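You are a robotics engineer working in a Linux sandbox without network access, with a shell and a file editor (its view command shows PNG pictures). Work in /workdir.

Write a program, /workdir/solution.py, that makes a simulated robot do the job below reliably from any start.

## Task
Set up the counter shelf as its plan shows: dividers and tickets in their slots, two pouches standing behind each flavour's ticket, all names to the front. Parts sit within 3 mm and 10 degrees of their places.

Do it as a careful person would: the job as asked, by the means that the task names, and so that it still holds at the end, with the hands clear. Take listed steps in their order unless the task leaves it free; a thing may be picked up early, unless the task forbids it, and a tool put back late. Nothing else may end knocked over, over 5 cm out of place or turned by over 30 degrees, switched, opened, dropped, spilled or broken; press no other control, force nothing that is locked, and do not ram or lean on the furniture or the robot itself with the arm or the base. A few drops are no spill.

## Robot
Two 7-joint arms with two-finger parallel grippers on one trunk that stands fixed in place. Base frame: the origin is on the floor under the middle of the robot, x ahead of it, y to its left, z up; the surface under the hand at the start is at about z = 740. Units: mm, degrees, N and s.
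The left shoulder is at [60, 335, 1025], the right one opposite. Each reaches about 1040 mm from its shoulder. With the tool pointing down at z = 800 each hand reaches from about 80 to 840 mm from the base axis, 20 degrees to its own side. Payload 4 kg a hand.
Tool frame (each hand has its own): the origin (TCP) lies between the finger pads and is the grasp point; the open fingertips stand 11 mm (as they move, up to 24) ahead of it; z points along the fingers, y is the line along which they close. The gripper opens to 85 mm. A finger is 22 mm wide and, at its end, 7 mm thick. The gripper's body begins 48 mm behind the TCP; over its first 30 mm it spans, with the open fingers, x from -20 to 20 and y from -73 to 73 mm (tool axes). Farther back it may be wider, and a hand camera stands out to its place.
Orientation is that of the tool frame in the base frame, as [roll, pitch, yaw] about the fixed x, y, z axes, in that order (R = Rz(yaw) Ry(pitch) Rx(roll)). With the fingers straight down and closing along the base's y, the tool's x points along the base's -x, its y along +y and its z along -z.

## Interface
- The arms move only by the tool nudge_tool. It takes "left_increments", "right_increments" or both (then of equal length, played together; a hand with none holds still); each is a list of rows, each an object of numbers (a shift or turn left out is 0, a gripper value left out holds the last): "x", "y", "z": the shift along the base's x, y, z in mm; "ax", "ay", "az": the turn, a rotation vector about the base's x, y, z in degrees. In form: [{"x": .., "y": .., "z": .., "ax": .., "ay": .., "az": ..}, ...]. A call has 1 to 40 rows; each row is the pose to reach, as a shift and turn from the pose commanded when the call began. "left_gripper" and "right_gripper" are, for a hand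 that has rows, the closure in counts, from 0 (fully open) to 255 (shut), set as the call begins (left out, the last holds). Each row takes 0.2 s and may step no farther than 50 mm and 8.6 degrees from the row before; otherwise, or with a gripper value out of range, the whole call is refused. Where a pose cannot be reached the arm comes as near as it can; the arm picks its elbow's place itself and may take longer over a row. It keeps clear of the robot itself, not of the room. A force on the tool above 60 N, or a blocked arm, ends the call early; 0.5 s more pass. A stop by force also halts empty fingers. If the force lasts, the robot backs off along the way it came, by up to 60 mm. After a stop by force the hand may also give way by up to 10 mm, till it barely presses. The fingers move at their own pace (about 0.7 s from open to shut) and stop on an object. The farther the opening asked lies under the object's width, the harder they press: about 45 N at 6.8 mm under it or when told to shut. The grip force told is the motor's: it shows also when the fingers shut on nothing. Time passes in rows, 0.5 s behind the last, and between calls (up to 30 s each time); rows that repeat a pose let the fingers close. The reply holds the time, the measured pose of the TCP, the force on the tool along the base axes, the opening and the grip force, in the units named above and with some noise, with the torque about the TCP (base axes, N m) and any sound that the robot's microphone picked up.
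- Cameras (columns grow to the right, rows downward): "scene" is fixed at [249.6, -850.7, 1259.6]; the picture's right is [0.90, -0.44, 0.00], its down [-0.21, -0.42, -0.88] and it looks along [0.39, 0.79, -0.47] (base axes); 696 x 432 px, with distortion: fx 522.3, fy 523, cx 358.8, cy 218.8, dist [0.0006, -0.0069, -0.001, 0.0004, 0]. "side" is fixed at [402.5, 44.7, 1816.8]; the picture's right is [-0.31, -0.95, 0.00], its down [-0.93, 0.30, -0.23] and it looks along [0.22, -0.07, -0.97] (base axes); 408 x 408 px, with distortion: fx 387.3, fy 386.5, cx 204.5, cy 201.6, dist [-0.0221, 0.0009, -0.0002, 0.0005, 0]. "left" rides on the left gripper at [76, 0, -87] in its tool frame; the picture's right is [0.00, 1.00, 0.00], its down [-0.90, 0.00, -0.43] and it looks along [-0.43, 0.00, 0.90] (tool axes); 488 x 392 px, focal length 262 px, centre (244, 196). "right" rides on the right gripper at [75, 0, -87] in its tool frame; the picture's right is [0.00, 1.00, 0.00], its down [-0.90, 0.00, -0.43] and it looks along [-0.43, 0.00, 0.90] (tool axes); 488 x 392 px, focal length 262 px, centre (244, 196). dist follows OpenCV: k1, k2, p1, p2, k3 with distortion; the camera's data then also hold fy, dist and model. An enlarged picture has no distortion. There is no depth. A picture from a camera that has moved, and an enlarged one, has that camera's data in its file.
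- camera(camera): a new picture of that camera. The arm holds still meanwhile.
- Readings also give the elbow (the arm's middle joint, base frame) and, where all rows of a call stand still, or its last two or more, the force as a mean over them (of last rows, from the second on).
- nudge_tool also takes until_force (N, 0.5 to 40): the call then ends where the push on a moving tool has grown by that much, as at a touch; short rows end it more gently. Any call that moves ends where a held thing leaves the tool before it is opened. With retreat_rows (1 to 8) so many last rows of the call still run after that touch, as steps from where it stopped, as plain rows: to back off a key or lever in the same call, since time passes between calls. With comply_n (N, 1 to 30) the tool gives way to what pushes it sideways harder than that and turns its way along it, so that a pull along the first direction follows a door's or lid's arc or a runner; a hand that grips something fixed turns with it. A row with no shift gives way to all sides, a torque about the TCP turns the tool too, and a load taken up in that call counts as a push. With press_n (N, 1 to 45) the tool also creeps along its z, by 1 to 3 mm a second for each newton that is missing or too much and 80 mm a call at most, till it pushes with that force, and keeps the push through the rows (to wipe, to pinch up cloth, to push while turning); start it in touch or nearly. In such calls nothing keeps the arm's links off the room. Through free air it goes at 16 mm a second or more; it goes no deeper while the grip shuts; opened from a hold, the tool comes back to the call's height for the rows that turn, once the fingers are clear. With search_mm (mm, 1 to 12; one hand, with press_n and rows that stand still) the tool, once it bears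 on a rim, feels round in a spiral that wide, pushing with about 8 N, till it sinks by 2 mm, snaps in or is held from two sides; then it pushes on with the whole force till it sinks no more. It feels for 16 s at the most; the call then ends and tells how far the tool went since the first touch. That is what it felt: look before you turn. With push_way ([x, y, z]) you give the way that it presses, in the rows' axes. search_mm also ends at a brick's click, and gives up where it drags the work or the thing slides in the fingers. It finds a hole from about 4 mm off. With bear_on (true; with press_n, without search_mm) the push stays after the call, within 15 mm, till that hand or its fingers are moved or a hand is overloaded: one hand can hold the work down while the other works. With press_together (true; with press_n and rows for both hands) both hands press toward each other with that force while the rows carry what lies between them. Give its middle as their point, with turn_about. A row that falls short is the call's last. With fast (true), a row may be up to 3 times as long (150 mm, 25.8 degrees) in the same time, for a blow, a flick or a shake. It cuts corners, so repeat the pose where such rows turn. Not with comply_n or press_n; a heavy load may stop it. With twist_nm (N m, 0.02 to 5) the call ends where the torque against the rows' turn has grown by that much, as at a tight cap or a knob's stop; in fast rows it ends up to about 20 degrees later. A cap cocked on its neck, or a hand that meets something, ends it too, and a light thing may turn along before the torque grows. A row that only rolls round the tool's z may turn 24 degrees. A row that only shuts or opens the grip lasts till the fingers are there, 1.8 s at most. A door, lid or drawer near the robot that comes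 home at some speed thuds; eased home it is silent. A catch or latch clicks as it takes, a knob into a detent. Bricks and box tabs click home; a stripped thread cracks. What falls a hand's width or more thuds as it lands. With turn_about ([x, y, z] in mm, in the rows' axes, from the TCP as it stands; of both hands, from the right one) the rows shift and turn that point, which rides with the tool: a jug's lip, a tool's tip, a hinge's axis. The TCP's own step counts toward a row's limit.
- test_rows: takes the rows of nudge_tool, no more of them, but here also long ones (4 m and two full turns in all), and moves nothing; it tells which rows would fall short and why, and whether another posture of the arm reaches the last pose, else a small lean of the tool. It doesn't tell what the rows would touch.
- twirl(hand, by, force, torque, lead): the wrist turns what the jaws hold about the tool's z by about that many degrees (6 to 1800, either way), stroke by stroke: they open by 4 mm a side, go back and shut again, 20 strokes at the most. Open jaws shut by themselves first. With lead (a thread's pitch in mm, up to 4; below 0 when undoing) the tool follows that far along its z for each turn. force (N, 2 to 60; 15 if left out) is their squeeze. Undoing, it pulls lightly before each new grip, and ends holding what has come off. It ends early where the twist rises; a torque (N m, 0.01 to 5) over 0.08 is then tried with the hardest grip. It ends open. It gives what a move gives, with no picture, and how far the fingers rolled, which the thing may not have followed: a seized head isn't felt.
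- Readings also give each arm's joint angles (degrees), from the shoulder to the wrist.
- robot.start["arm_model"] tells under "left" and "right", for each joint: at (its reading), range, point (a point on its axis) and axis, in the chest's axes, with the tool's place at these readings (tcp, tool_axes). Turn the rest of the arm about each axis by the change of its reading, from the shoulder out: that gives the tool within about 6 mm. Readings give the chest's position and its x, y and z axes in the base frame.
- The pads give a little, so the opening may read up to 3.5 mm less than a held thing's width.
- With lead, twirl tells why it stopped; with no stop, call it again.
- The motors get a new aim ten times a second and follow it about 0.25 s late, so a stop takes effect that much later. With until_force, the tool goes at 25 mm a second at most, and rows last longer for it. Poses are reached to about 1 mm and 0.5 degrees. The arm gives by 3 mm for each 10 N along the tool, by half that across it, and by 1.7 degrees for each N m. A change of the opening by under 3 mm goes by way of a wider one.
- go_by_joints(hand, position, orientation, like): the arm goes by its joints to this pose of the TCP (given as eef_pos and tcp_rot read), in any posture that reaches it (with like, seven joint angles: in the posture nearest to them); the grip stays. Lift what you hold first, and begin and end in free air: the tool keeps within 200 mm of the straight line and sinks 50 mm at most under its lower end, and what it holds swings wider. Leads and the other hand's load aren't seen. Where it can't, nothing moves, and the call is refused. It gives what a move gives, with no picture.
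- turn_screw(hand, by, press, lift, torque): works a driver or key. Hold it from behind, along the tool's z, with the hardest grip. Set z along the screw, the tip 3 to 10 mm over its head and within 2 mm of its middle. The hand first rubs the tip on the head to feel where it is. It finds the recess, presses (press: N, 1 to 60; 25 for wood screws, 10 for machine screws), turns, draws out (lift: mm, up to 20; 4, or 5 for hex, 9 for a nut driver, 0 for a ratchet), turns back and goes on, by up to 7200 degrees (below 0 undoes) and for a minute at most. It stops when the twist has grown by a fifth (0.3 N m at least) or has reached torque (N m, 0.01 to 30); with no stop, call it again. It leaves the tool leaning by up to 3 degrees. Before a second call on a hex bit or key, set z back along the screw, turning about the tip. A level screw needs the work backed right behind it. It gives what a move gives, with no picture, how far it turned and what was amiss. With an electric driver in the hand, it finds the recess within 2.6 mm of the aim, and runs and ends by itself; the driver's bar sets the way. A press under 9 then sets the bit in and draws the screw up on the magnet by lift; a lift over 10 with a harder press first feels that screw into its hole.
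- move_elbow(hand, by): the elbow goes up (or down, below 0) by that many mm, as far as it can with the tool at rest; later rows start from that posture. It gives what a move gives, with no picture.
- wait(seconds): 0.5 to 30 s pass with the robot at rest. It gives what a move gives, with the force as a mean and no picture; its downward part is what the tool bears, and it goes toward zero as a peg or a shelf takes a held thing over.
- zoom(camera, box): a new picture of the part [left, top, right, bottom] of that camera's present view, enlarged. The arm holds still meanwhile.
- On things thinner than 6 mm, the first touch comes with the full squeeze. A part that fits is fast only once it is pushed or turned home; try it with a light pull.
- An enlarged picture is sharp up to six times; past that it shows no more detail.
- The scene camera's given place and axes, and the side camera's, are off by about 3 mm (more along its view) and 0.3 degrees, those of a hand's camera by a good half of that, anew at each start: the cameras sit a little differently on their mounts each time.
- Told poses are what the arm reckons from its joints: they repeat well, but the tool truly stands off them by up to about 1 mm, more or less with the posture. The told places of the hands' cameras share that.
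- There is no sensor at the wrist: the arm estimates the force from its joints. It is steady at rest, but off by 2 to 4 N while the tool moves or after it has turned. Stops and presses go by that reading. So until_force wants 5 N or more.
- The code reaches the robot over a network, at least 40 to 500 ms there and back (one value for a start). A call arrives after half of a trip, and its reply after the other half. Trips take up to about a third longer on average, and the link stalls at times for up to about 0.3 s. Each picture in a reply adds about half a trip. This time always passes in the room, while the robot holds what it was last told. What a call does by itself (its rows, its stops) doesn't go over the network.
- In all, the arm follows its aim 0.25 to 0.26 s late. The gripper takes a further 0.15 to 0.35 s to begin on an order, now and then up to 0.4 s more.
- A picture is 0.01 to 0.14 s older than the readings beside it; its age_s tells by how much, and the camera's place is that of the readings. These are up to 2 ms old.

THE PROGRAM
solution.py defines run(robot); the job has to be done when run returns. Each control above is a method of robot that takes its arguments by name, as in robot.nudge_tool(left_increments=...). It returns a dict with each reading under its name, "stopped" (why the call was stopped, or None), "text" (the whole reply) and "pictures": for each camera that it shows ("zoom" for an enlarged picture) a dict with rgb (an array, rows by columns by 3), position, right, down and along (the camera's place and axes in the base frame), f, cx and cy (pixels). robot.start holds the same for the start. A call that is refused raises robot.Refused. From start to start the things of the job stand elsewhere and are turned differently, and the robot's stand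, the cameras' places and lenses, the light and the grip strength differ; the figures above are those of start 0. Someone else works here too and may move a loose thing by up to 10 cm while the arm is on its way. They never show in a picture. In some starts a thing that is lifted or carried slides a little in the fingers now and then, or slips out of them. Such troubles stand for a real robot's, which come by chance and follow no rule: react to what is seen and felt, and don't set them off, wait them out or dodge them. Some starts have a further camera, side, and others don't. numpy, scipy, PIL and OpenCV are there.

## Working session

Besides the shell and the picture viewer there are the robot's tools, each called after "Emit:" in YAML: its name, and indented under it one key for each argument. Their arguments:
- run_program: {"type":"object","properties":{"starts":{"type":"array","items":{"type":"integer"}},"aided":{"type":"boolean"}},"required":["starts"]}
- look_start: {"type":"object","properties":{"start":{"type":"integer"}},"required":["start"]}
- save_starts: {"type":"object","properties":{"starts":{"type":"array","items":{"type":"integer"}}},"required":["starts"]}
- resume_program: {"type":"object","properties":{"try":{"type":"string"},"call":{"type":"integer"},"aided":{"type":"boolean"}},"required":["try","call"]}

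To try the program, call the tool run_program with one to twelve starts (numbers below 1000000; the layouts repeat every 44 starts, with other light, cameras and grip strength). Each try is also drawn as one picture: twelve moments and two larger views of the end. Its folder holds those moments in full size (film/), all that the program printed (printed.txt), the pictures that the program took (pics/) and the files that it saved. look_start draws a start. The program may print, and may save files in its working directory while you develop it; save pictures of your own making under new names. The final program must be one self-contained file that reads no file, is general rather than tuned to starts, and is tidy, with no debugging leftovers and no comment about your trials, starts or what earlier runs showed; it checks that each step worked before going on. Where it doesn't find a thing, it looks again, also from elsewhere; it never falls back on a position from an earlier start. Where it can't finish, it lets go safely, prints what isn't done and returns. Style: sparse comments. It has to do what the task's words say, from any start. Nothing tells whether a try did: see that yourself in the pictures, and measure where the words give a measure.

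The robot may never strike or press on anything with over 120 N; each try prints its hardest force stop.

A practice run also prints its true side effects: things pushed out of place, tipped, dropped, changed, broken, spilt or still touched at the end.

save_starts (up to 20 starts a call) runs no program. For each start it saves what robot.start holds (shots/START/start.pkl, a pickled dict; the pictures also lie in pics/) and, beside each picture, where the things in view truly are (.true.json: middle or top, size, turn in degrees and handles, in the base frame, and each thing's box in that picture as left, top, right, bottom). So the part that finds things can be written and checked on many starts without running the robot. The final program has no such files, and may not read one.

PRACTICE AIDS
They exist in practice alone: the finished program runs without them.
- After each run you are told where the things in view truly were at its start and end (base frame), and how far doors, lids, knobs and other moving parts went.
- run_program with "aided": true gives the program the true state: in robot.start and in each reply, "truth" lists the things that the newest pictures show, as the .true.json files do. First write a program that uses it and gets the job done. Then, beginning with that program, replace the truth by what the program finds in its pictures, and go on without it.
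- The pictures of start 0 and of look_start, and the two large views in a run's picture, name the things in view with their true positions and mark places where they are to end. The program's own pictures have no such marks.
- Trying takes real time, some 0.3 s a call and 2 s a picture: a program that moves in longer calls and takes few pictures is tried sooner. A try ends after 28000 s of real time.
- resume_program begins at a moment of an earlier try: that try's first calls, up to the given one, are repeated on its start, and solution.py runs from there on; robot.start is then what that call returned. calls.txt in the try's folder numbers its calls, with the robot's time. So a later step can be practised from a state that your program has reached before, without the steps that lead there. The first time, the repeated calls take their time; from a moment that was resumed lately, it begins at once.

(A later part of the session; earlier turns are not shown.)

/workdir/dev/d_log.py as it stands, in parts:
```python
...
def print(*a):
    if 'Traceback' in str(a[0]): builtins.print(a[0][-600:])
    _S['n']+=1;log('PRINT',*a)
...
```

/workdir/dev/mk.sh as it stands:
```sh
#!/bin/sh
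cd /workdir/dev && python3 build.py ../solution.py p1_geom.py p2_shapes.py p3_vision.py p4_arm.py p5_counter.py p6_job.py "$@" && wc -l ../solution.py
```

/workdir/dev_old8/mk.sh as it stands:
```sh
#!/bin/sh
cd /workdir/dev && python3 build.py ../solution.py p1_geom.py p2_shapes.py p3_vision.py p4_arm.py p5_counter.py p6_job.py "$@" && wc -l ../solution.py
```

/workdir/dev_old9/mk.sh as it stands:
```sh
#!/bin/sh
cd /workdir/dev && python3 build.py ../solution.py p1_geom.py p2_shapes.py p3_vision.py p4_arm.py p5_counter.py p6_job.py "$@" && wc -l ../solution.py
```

Emit:
run_program:
  starts: [32,33,34,35,36,37]
  aided: false

```text
start 32: the program ran to its end; ended at 1303 s after 775 calls; force stops 0; side effects: none; picture: runs/023_start32/film.png
truly, at the start (base frame, mm): counter shelf frame middle [692.0, 27.0, 777.0], turned -90.0 degrees; row divider middle [542.0, 50.0, 766.0], turned -89.0 degrees; row divider middle [543.0, 14.0, 766.0], turned -89.0 degrees; row divider middle [543.0, -22.0, 766.0], turned -89.0 degrees; aloo sev ticket middle [521.0, -101.0, 766.0], turned -89.0 degrees; small aloo sev pouch middle [579.0, 411.0, 755.0], turned -86.0 degrees; small aloo sev pouch middle [677.0, -336.0, 796.0], turned 3.0 degrees; ratlami sev ticket middle [516.0, 129.0, 766.0], turned -89.0 degrees; small ratlami sev pouch middle [562.0, -252.0, 755.0], turned 84.0 degrees; small ratlami sev pouch middle [698.0, 304.0, 797.0], turned -100.0 degrees; gathiya ticket middle [569.0, -100.0, 766.0], turned -89.0 degrees; small gathiya pouch middle [579.0, 301.0, 754.0], turned 87.0 degrees; small gathiya pouch middle [680.0, -252.0, 796.0], turned 81.0 degrees; pudina mix ticket middle [564.0, 130.0, 766.0], turned -89.0 degrees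; small pudina mix pouch middle [560.0, -349.0, 755.0], turned -88.0 degrees; small pudina mix pouch middle [698.0, 406.0, 796.0], turned 96.0 degrees
truly, at the end (base frame, mm): counter shelf frame middle [692.0, 27.0, 777.0], turned -90.0 degrees; row divider middle [702.0, -63.0, 772.0], turned -90.0 degrees; row divider middle [702.0, 26.0, 772.0], turned -90.0 degrees; row divider middle [702.0, 116.0, 772.0], turned -90.0 degrees; aloo sev ticket middle [637.0, 161.0, 772.0], turned -90.0 degrees; small aloo sev pouch middle [672.0, 161.0, 806.0], turned -90.0 degrees; small aloo sev pouch middle [721.0, 160.0, 806.0], turned -94.0 degrees; ratlami sev ticket middle [637.0, 71.0, 772.0], turned -90.0 degrees; small ratlami sev pouch middle [672.0, 70.0, 807.0], turned -90.0 degrees; small ratlami sev pouch middle [719.0, 70.0, 807.0], turned -94.0 degrees; gathiya ticket middle [637.0, -19.0, 772.0], turned -90.0 degrees; small gathiya pouch middle [672.0, -19.0, 806.0], turned -89.0 degrees; small gathiya pouch middle [720.0, -18.0, 806.0], turned -88.0 degrees; pudina mix ticket middle [636.0, -109.0, 772.0], turned -90.0 degrees; small pudina mix pouch middle [672.0, -108.0, 806.0], turned -87.0 degrees; small pudina mix pouch middle [720.0, -108.0, 806.0], turned -87.0 degrees
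left hand: stopped in row 1 (left hand): the held thing left the tool; the commanded pose is now the measured one

start 33: the program ran to its end; ended at 1405 s after 773 calls; force stops 0; side effects: none; picture: runs/023_start33/film.png
truly, at the start (base frame, mm): counter shelf frame middle [648.0, 30.0, 777.0], turned -90.0 degrees; row divider middle [493.0, 64.0, 766.0], turned -91.0 degrees; row divider middle [492.0, 28.0, 766.0], turned -91.0 degrees; row divider middle [491.0, -8.0, 766.0], turned -91.0 degrees; aloo sev ticket middle [466.0, -87.0, 766.0], turned -91.0 degrees; small aloo sev pouch middle [529.0, 412.0, 755.0], turned -86.0 degrees; small aloo sev pouch middle [663.0, -314.0, 796.0], turned -152.0 degrees; ratlami sev ticket middle [470.0, 143.0, 766.0], turned -91.0 degrees; small ratlami sev pouch middle [527.0, -250.0, 755.0], turned 90.0 degrees; small ratlami sev pouch middle [648.0, 304.0, 797.0], turned -100.0 degrees; gathiya ticket middle [513.0, -88.0, 766.0], turned -91.0 degrees; small gathiya pouch middle [529.0, 301.0, 754.0], turned 87.0 degrees; small gathiya pouch middle [644.0, -239.0, 796.0], turned 87.0 degrees; pudina mix ticket middle [518.0, 142.0, 766.0], turned -91.0 degrees; small pudina mix pouch middle [535.0, -347.0, 755.0], turned -82.0 degrees; small pudina mix pouch middle [647.0, 407.0, 796.0], turned 96.0 degrees
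truly, at the end (base frame, mm): counter shelf frame middle [648.0, 30.0, 777.0], turned -90.0 degrees; row divider middle [657.0, 120.0, 772.0], turned -90.0 degrees; row divider middle [657.0, -59.0, 772.0], turned -90.0 degrees; row divider middle [656.0, 30.0, 772.0], turned -90.0 degrees; aloo sev ticket middle [592.0, 165.0, 772.0], turned -90.0 degrees; small aloo sev pouch middle [628.0, 165.0, 806.0], turned -91.0 degrees; small aloo sev pouch middle [676.0, 165.0, 806.0], turned -91.0 degrees; ratlami sev ticket middle [592.0, 75.0, 772.0], turned -90.0 degrees; small ratlami sev pouch middle [628.0, 74.0, 807.0], turned -91.0 degrees; small ratlami sev pouch middle [677.0, 75.0, 807.0], turned -89.0 degrees; gathiya ticket middle [593.0, -15.0, 772.0], turned -90.0 degrees; small gathiya pouch middle [629.0, -14.0, 806.0], turned -90.0 degrees; small gathiya pouch middle [676.0, -15.0, 806.0], turned -90.0 degrees; pudina mix ticket middle [593.0, -105.0, 772.0], turned -90.0 degrees; small pudina mix pouch middle [628.0, -105.0, 806.0], turned -93.0 degrees; small pudina mix pouch middle [675.0, -104.0, 806.0], turned -90.0 degrees
no hold on the pudina mix ticket

start 34: the program ran to its end; ended at 1170 s after 722 calls; force stops 0; side effects: none; picture: runs/023_start34/film.png
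truly, at the start (base frame, mm): counter shelf frame middle [748.0, -120.0, 777.0], turned -90.0 degrees; row divider middle [596.0, -84.0, 766.0], turned -90.0 degrees; row divider middle [596.0, -120.0, 766.0], turned -90.0 degrees; row divider middle [596.0, -156.0, 766.0], turned -90.0 degrees; aloo sev ticket middle [572.0, -235.0, 766.0], turned -90.0 degrees; small aloo sev pouch middle [629.0, 262.0, 755.0], turned -86.0 degrees; small aloo sev pouch middle [740.0, -495.0, 796.0], turned -76.0 degrees; ratlami sev ticket middle [572.0, -5.0, 766.0], turned -90.0 degrees; small ratlami sev pouch middle [612.0, -408.0, 755.0], turned 91.0 degrees; small ratlami sev pouch middle [748.0, 154.0, 797.0], turned -100.0 degrees; gathiya ticket middle [620.0, -235.0, 766.0], turned -90.0 degrees; small gathiya pouch middle [629.0, 151.0, 754.0], turned 87.0 degrees; small gathiya pouch middle [729.0, -394.0, 796.0], turned 88.0 degrees; pudina mix ticket middle [620.0, -5.0, 766.0], turned -90.0 degrees; small pudina mix pouch middle [622.0, -504.0, 755.0], turned -81.0 degrees; small pudina mix pouch middle [747.0, 257.0, 796.0], turned 96.0 degrees
truly, at the end (base frame, mm): counter shelf frame middle [748.0, -120.0, 777.0], turned -90.0 degrees; row divider middle [758.0, -120.0, 772.0], turned -90.0 degrees; row divider middle [758.0, -30.0, 772.0], turned -90.0 degrees; row divider middle [758.0, -210.0, 772.0], turned -90.0 degrees; aloo sev ticket middle [693.0, 15.0, 772.0], turned -90.0 degrees; small aloo sev pouch middle [728.0, 15.0, 806.0], turned -90.0 degrees; small aloo sev pouch middle [777.0, 15.0, 806.0], turned -91.0 degrees; ratlami sev ticket middle [692.0, -75.0, 772.0], turned -90.0 degrees; small ratlami sev pouch middle [728.0, -76.0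, 807.0], turned -91.0 degrees; small ratlami sev pouch middle [776.0, -76.0, 807.0], turned -92.0 degrees; gathiya ticket middle [693.0, -165.0, 772.0], turned -90.0 degrees; small gathiya pouch middle [728.0, -166.0, 806.0], turned -93.0 degrees; small gathiya pouch middle [775.0, -165.0, 806.0], turned -89.0 degrees; pudina mix ticket middle [692.0, -255.0, 772.0], turned -90.0 degrees; small pudina mix pouch middle [727.0, -255.0, 806.0], turned -92.0 degrees; small pudina mix pouch middle [775.0, -254.0, 806.0], turned -90.0 degrees

start 35: the program ran to its end; ended at 1551 s after 874 calls; force stops 0; side effects: none; picture: runs/023_start35/film.png
truly, at the start (base frame, mm): counter shelf frame middle [648.0, -70.0, 777.0], turned -90.0 degrees; row divider middle [496.0, -34.0, 766.0], turned -90.0 degrees; row divider middle [496.0, -70.0, 766.0], turned -90.0 degrees; row divider middle [496.0, -106.0, 766.0], turned -90.0 degrees; aloo sev ticket middle [472.0, -185.0, 766.0], turned -90.0 degrees; small aloo sev pouch middle [529.0, 312.0, 755.0], turned -86.0 degrees; small aloo sev pouch middle [647.0, -442.0, 796.0], turned 35.0 degrees; ratlami sev ticket middle [472.0, 45.0, 766.0], turned -90.0 degrees; small ratlami sev pouch middle [540.0, -351.0, 755.0], turned 82.0 degrees; small ratlami sev pouch middle [648.0, 204.0, 797.0], turned -100.0 degrees; gathiya ticket middle [520.0, -185.0, 766.0], turned -90.0 degrees; small gathiya pouch middle [529.0, 201.0, 754.0], turned 87.0 degrees; small gathiya pouch middle [658.0, -355.0, 796.0], turned 79.0 degrees; pudina mix ticket middle [520.0, 45.0, 766.0], turned -90.0 degrees; small pudina mix pouch middle [536.0, -448.0, 755.0], turned -90.0 degrees; small pudina mix pouch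 middle [647.0, 307.0, 796.0], turned 96.0 degrees
truly, at the end (base frame, mm): counter shelf frame middle [648.0, -70.0, 777.0], turned -90.0 degrees; row divider middle [658.0, -70.0, 772.0], turned -90.0 degrees; row divider middle [658.0, -160.0, 772.0], turned -90.0 degrees; row divider middle [657.0, 20.0, 772.0], turned -90.0 degrees; aloo sev ticket middle [592.0, 64.0, 772.0], turned -90.0 degrees; small aloo sev pouch middle [628.0, 65.0, 806.0], turned -90.0 degrees; small aloo sev pouch middle [676.0, 65.0, 806.0], turned -91.0 degrees; ratlami sev ticket middle [592.0, -25.0, 772.0], turned -90.0 degrees; small ratlami sev pouch middle [627.0, -26.0, 807.0], turned -91.0 degrees; small ratlami sev pouch middle [676.0, -26.0, 807.0], turned -92.0 degrees; gathiya ticket middle [592.0, -115.0, 772.0], turned -90.0 degrees; small gathiya pouch middle [628.0, -114.0, 806.0], turned -91.0 degrees; small gathiya pouch middle [676.0, -115.0, 806.0], turned -92.0 degrees; pudina mix ticket middle [593.0, -205.0, 772.0], turned -90.0 degrees; small pudina mix pouch middle [627.0, -204.0, 806.0], turned -88.0 degrees; small pudina mix pouch middle [675.0, -205.0, 806.0], turned -88.0 degrees

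start 36: the program ran to its end; ended at 1605 s after 895 calls; force stops 0; side effects: none; picture: runs/023_start36/film.png
truly, at the start (base frame, mm): counter shelf frame middle [748.0, -20.0, 777.0], turned -90.0 degrees; row divider middle [596.0, 16.0, 766.0], turned -90.0 degrees; row divider middle [596.0, -20.0, 766.0], turned -90.0 degrees; row divider middle [596.0, -56.0, 766.0], turned -90.0 degrees; aloo sev ticket middle [572.0, -135.0, 766.0], turned -90.0 degrees; small aloo sev pouch middle [629.0, 362.0, 755.0], turned -86.0 degrees; small aloo sev pouch middle [759.0, -396.0, 796.0], turned -85.0 degrees; ratlami sev ticket middle [572.0, 95.0, 766.0], turned -90.0 degrees; small ratlami sev pouch middle [646.0, -290.0, 755.0], turned 82.0 degrees; small ratlami sev pouch middle [748.0, 254.0, 797.0], turned -100.0 degrees; gathiya ticket middle [620.0, -135.0, 766.0], turned -90.0 degrees; small gathiya pouch middle [629.0, 251.0, 754.0], turned 87.0 degrees; small gathiya pouch middle [764.0, -294.0, 796.0], turned 79.0 degrees; pudina mix ticket middle [620.0, 95.0, 766.0], turned -90.0 degrees; small pudina mix pouch middle [642.0, -387.0, 755.0], turned -90.0 degrees; small pudina mix pouch middle [760.0, 358.0, 796.0], turned -177.0 degrees
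truly, at the end (base frame, mm): counter shelf frame middle [748.0, -20.0, 777.0], turned -90.0 degrees; row divider middle [758.0, -19.0, 772.0], turned -90.0 degrees; row divider middle [758.0, -110.0, 772.0], turned -90.0 degrees; row divider middle [757.0, 70.0, 772.0], turned -90.0 degrees; aloo sev ticket middle [692.0, 115.0, 772.0], turned -90.0 degrees; small aloo sev pouch middle [728.0, 115.0, 806.0], turned -91.0 degrees; small aloo sev pouch middle [776.0, 115.0, 806.0], turned -90.0 degrees; ratlami sev ticket middle [692.0, 25.0, 772.0], turned -90.0 degrees; small ratlami sev pouch middle [728.0, 25.0, 807.0], turned -90.0 degrees; small ratlami sev pouch middle [776.0, 24.0, 807.0], turned -91.0 degrees; gathiya ticket middle [693.0, -65.0, 772.0], turned -90.0 degrees; small gathiya pouch middle [728.0, -65.0, 806.0], turned -92.0 degrees; small gathiya pouch middle [776.0, -64.0, 806.0], turned -91.0 degrees; pudina mix ticket middle [692.0, -155.0, 772.0], turned -90.0 degrees; small pudina mix pouch middle [727.0, -155.0, 806.0], turned -93.0 degrees; small pudina mix pouch middle [775.0, -154.0, 806.0], turned -89.0 degrees
right hand: stopped in row 6 (right hand): the held thing left the tool; the commanded pose is now the measured one

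start 37: the program ran to its end; ended at 1485 s after 871 calls; force stops 0; side effects: none; picture: runs/023_start37/film.png
truly, at the start (base frame, mm): counter shelf frame middle [698.0, -120.0, 777.0], turned -90.0 degrees; row divider middle [546.0, -84.0, 766.0], turned -90.0 degrees; row divider middle [546.0, -120.0, 766.0], turned -90.0 degrees; row divider middle [546.0, -156.0, 766.0], turned -90.0 degrees; aloo sev ticket middle [522.0, -235.0, 766.0], turned -90.0 degrees; small aloo sev pouch middle [579.0, 262.0, 755.0], turned -86.0 degrees; small aloo sev pouch middle [677.0, -496.0, 796.0], turned -78.0 degrees; ratlami sev ticket middle [522.0, -5.0, 766.0], turned -90.0 degrees; small ratlami sev pouch middle [553.0, -404.0, 755.0], turned 89.0 degrees; small ratlami sev pouch middle [698.0, 154.0, 797.0], turned -100.0 degrees; gathiya ticket middle [570.0, -235.0, 766.0], turned -90.0 degrees; small gathiya pouch middle [579.0, 151.0, 754.0], turned 87.0 degrees; small gathiya pouch middle [670.0, -394.0, 796.0], turned 86.0 degrees; pudina mix ticket middle [570.0, -5.0, 766.0], turned -90.0 degrees; small pudina mix pouch middle [559.0, -501.0, 755.0], turned -83.0 degrees; small pudina mix pouch middle [698.0, 239.0, 796.0], turned 113.0 degrees
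truly, at the end (base frame, mm): counter shelf frame middle [698.0, -120.0, 777.0], turned -90.0 degrees; row divider middle [708.0, -29.0, 772.0], turned -90.0 degrees; row divider middle [708.0, -119.0, 772.0], turned -90.0 degrees; row divider middle [708.0, -209.0, 772.0], turned -90.0 degrees; aloo sev ticket middle [642.0, 15.0, 772.0], turned -90.0 degrees; small aloo sev pouch middle [677.0, 15.0, 806.0], turned -91.0 degrees; small aloo sev pouch middle [726.0, 16.0, 806.0], turned -91.0 degrees; ratlami sev ticket middle [642.0, -75.0, 772.0], turned -90.0 degrees; small ratlami sev pouch middle [678.0, -76.0, 807.0], turned -92.0 degrees; small ratlami sev pouch middle [725.0, -75.0, 807.0], turned -92.0 degrees; gathiya ticket middle [643.0, -165.0, 772.0], turned -90.0 degrees; small gathiya pouch middle [678.0, -165.0, 806.0], turned -93.0 degrees; small gathiya pouch middle [726.0, -165.0, 806.0], turned -93.0 degrees; pudina mix ticket middle [642.0, -255.0, 772.0], turned -90.0 degrees; small pudina mix pouch middle [678.0, -255.0, 806.0], turned -93.0 degrees; small pudina mix pouch middle [726.0, -255.0, 806.0], turned -92.0 degrees
the pudina mix pouch has slipped out
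the pudina mix pouch needs another grasp
```

View /workdir/runs/023_start37/film.png

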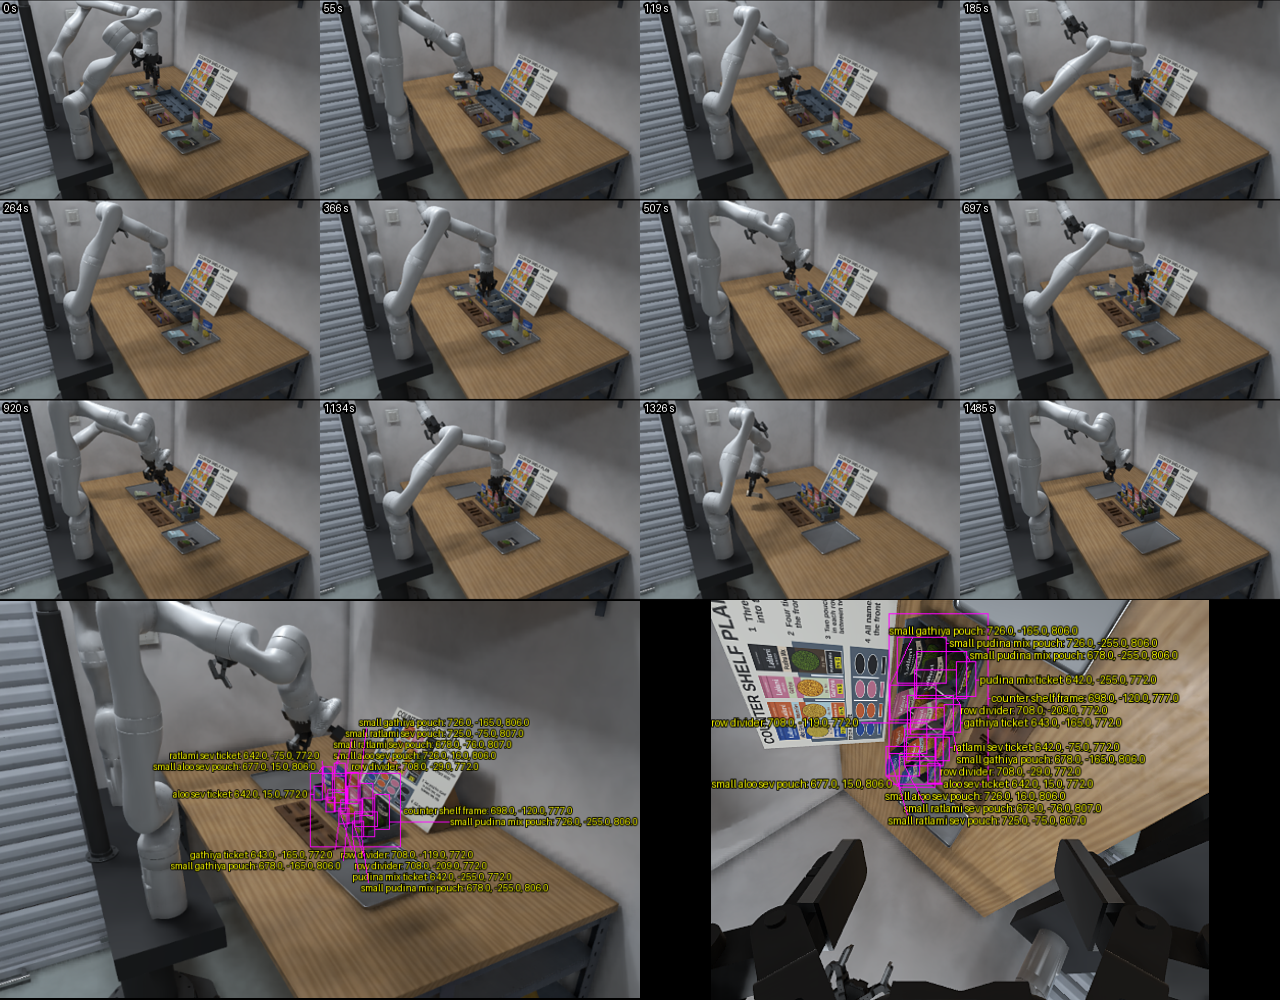

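```bash
cd /workdir/runs && ls 023_start33/film; ls 023_start33/pics | wc -l; ls 023_start33/pics | head -5; sed -n 1,4p 023_start33/calls.txt | cut -c1-200; python3 - <<'E'
from PIL import Image
import glob
for f in sorted(glob.glob('/workdir/runs/023_start33/film/*')): print(f[-20:],Image.open(f).size if f.endswith(('png','jpg')) else '',end='; ')
E
```

```text
00_0s.png
01_65s.png
02_105s.png
03_184s.png
04_233s.png
05_330s.png
06_413s.png
07_605s.png
08_749s.png
09_1035s.png
10_1221s.png
11_1405s.png
720
000_left.json
000_left.png
000_right.json
000_right.png
000_scene.json
1 0.5 s zoom
2 0.9 s zoom
3 14.1 s go_by_joints
4 26.9 s go_by_joints
art33/film/00_0s.png (640, 400); rt33/film/01_65s.png (640, 400); t33/film/02_105s.png (640, 400); t33/film/03_184s.png (640, 400); t33/film/04_233s.png (640, 400); t33/film/05_330s.png (640, 400); t33/film/06_413s.png (640, 400); t33/film/07_605s.png (640, 400); t33/film/08_749s.png (640, 400); 33/film/09_1035s.png (640, 400); 33/film/10_1221s.png (640, 400); 33/film/11_1405s.png (640, 400); 
```

```bash
cd /workdir/dev && cat > ends.py <<'E'
import sys,glob,cv2,numpy as np
ims=[]
for r in sys.argv[1:]:
    P=sorted(glob.glob(f'/workdir/runs/{r}/pics/*.png'),key=lambda f:int(f.split('/')[-1].split('_')[0]))
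    for f in (P[-6],P[-3]):
        im=cv2.imread(f);im=np.clip(255*(im/np.percentile(im,99))**.7,0,255).astype('u1');im=cv2.resize(im,(440,354))
        cv2.putText(im,r,(4,16),0,.5,(0,255,255),1,cv2.LINE_AA);ims.append(im)
while len(ims)%4: ims.append(ims[0]*0)
cv2.imwrite('/workdir/tmp/ends.png',np.vstack([np.hstack(ims[i:i+4]) for i in range(0,len(ims),4)]))
E
python3 ends.py 023_start3{2,3,4,5,6,7}; cd ../runs; for r in 32 33 35 36 37; do echo == $r; awk '{printf "%s", substr($4,1,1)}' 023_start$r/calls.txt | tr -d 'nt' | sed 's/g*zzg*zzcczzzzzzg*cc/P /g; s/g*zzg*zzzzzzzzg*cc/R /g; s/g*cczzzzzzg*zzzzzz/S /g'; echo; done; ls 023_start33/pics | grep png | sed -n '116,128p' | tr '\n' ' '
```

```text
== 32
zzggccS ggzzzzggzzzzggzzzzP P P gzzgccS ggzzzzggzzzzggzzzzP P P P P P R P R P R P R P R P R P S gg
== 33
zzggccS ggzzzzggzzzzggzzzzP P P P P P P gzzgccS ggzzzzggzzzzggzzzzP P R P R P R P R P R P R P S gg
== 35
zzggccS ggzzzzggzzzzggzzzzP P P P P P P P P R P R P R P R P R P R P S P P P P S gg
== 36
zzggccS ggzzzzggzzzzggzzzzP gzzgccS ggzzzzggzzzzggzzzzP P P P P P R P P R P R P R P P R P R P R P S gggzzgccS gggzzgccS gg
== 37
zzggccS ggzzzzggzzzzggzzzzP P P P P P P P P P R P R P R P R P R P gzzggccS ggzzzzggzzzzggzzzzgzzgccS R R P S gg
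259_zoom.png 264_left.png 265_right.png 269_zoom.png 270_zoom.png 278_zoom.png 279_zoom.png 280_left.png 281_right.png 284_zoom.png 285_zoom.png 288_zoom.png 289_zoom.png 
```

View /workdir/tmp/ends.png

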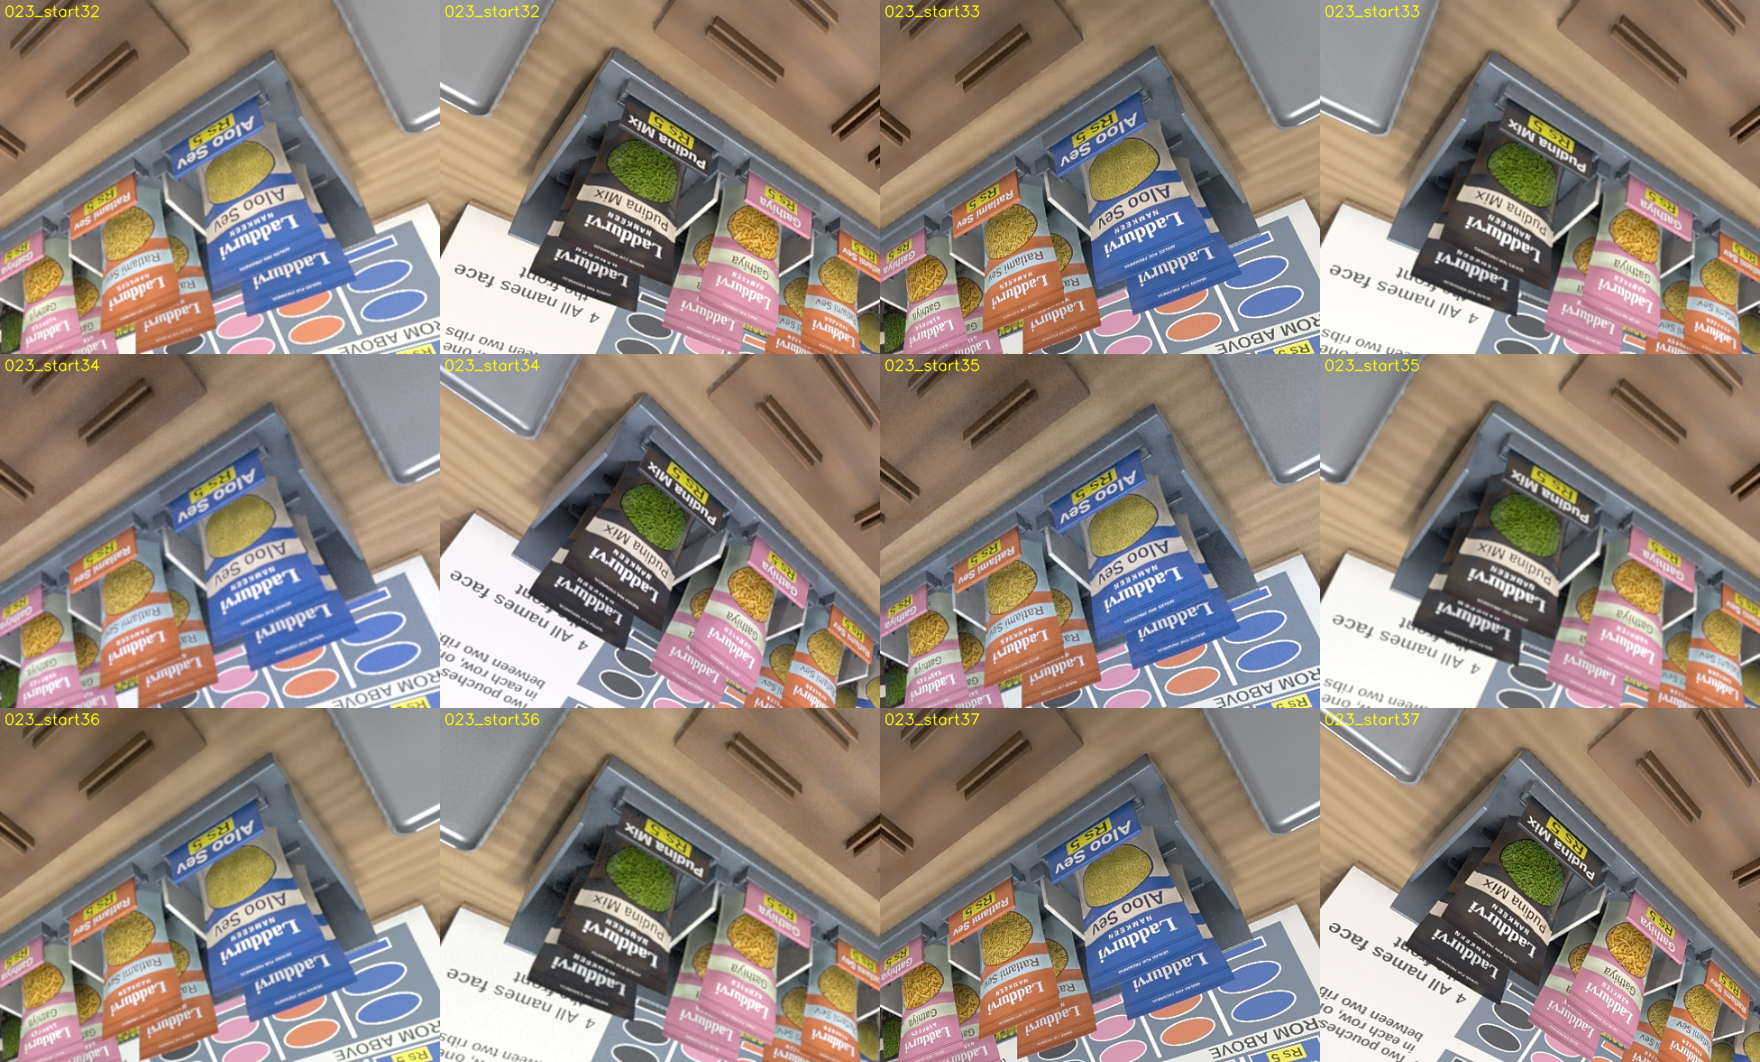

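```bash
cd /workdir/dev && cat > pics.py <<'E'
import sys,glob,cv2,numpy as np
ims=[]
for a in sys.argv[1:]:
    r,*I=a.split(':')
    P=sorted(glob.glob(f'/workdir/runs/{r}/pics/*.png'),key=lambda f:int(f.split('/')[-1].split('_')[0]))
    for i in I:
        f=P[int(i)]
        im=cv2.imread(f);im=np.clip(255*(im/np.percentile(im,99))**.7,0,255).astype('u1');im=cv2.resize(im,(440,354))
        cv2.putText(im,r[-7:]+' '+f.split('/')[-1],(4,16),0,.5,(0,255,255),1,cv2.LINE_AA);ims.append(im)
while len(ims)%4: ims.append(ims[0]*0)
cv2.imwrite('/workdir/tmp/p.png',np.vstack([np.hstack(ims[i:i+4]) for i in range(0,len(ims),4)]))
E
python3 pics.py 023_start35:-70:-56:-42:-28 023_start33:118:119:120:121 023_start36:-36:-35:-18:-17; sed -n '264,281p' ../runs/023_start33/calls.txt | tr '\n' ';'; cat ../runs/023_start33/pics/269_zoom.json
```

```text
264 496.6 s nudge_tool;265 496.8 s camera;266 497.0 s camera;267 501.9 s nudge_tool;268 506.3 s go_by_joints;269 508.0 s nudge_tool;270 508.1 s zoom;271 508.4 s zoom;272 511.4 s nudge_tool;273 513.6 s nudge_tool;274 515.3 s nudge_tool;275 516.9 s nudge_tool;276 519.0 s nudge_tool;277 520.3 s nudge_tool;278 524.5 s go_by_joints;279 526.6 s nudge_tool;280 526.7 s camera;281 527.0 s camera;{"position": [520.2, 217.1, 937.2], "right": [0.9996, -0.0293, -0.0033], "down": [-0.0249, -0.8996, 0.436], "along": [-0.0157, -0.4357, -0.9], "f": 487.5, "cx": 244.0, "cy": 196.0, "age_s": 0.021}
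```

View /workdir/tmp/p.png

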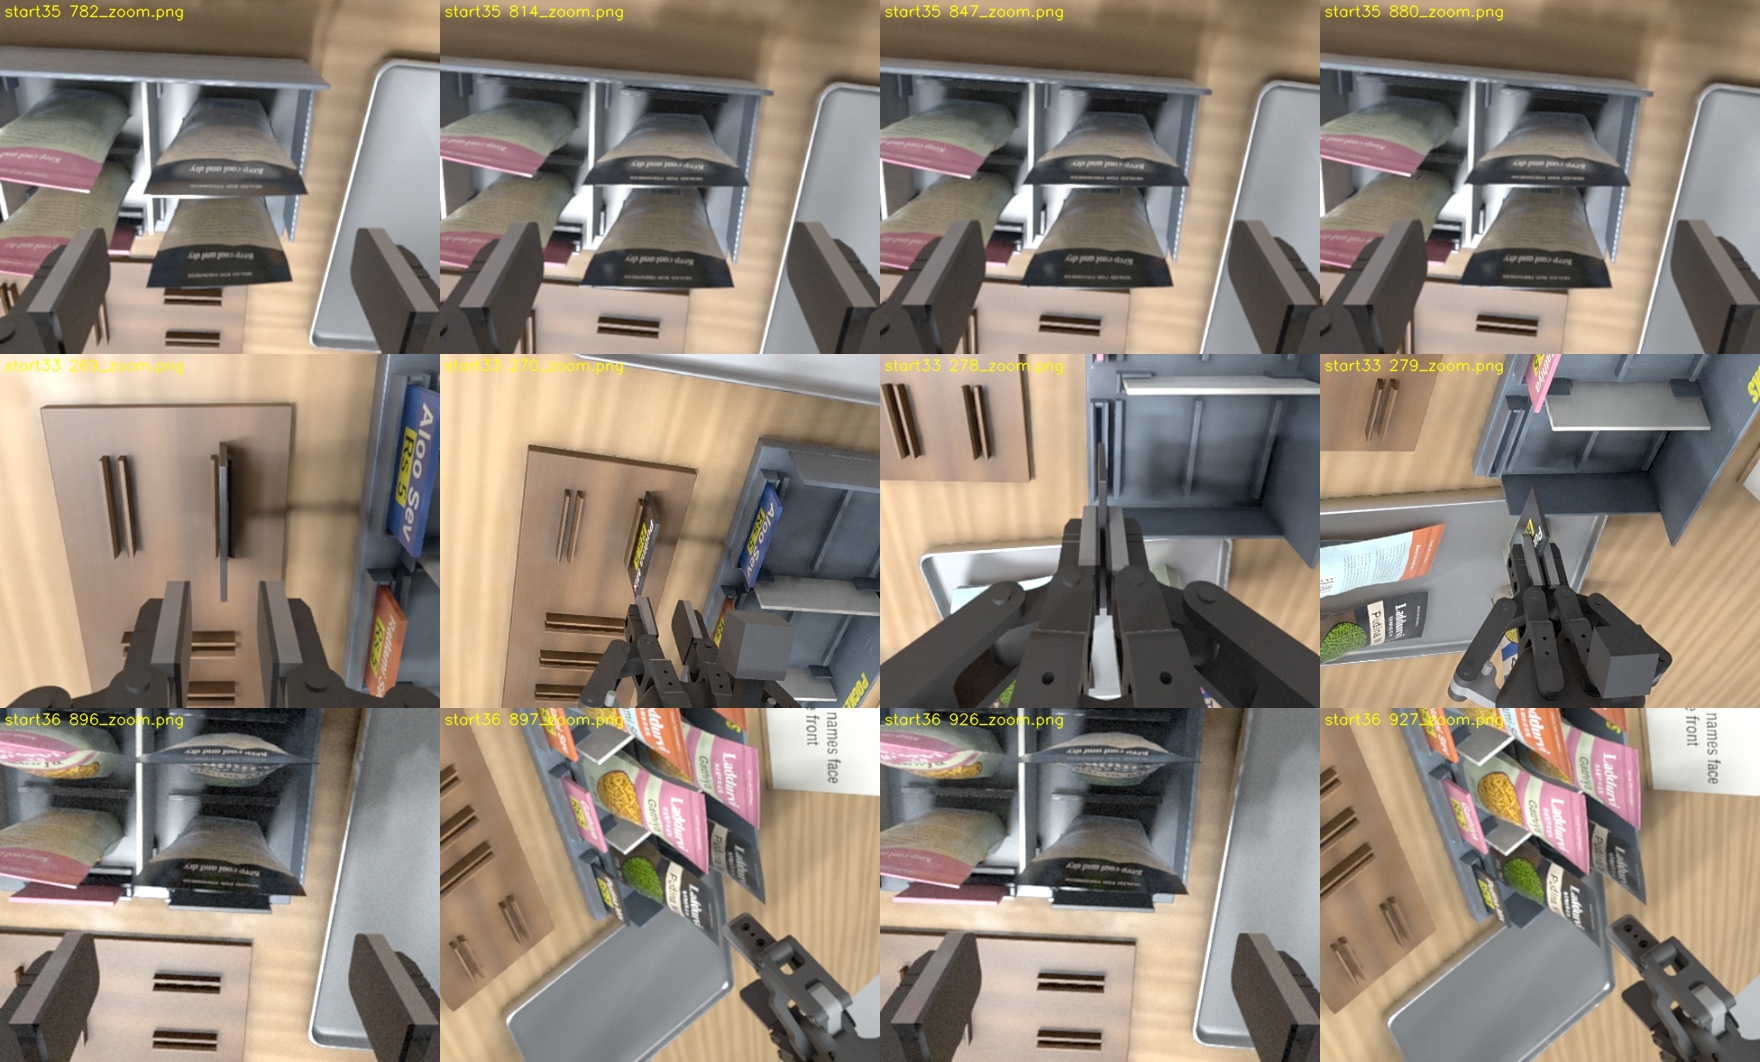

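```bash
cd /workdir/dev && python3 pics.py 023_start33:126:127:128:129:132:133:138:139
```

```text
(no output)
```

View /workdir/tmp/p.png

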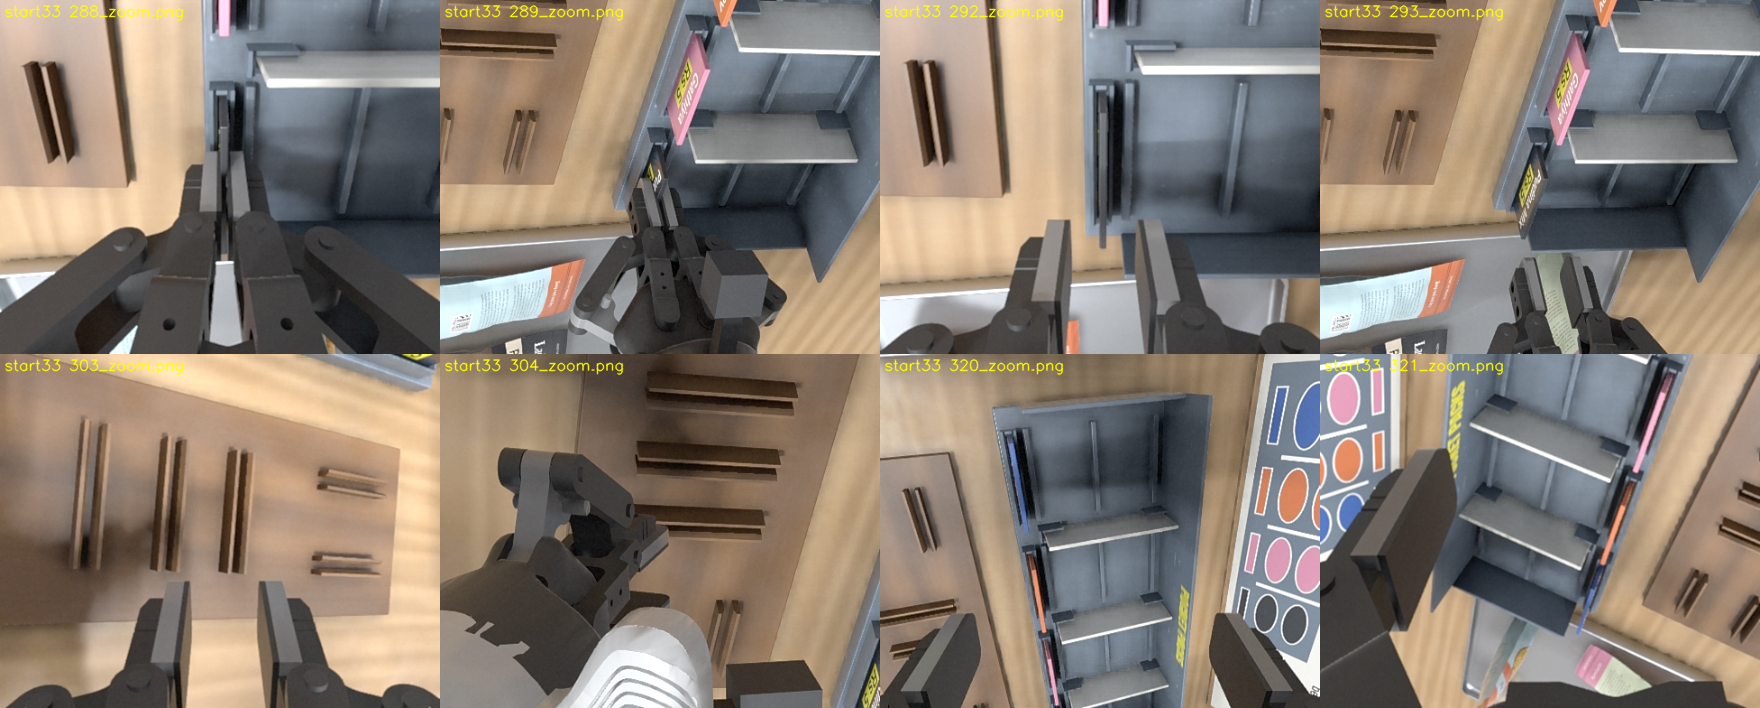

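```bash
cd /workdir/dev && ./mk.sh d_log.py
```

```text
2125 ../solution.py
```

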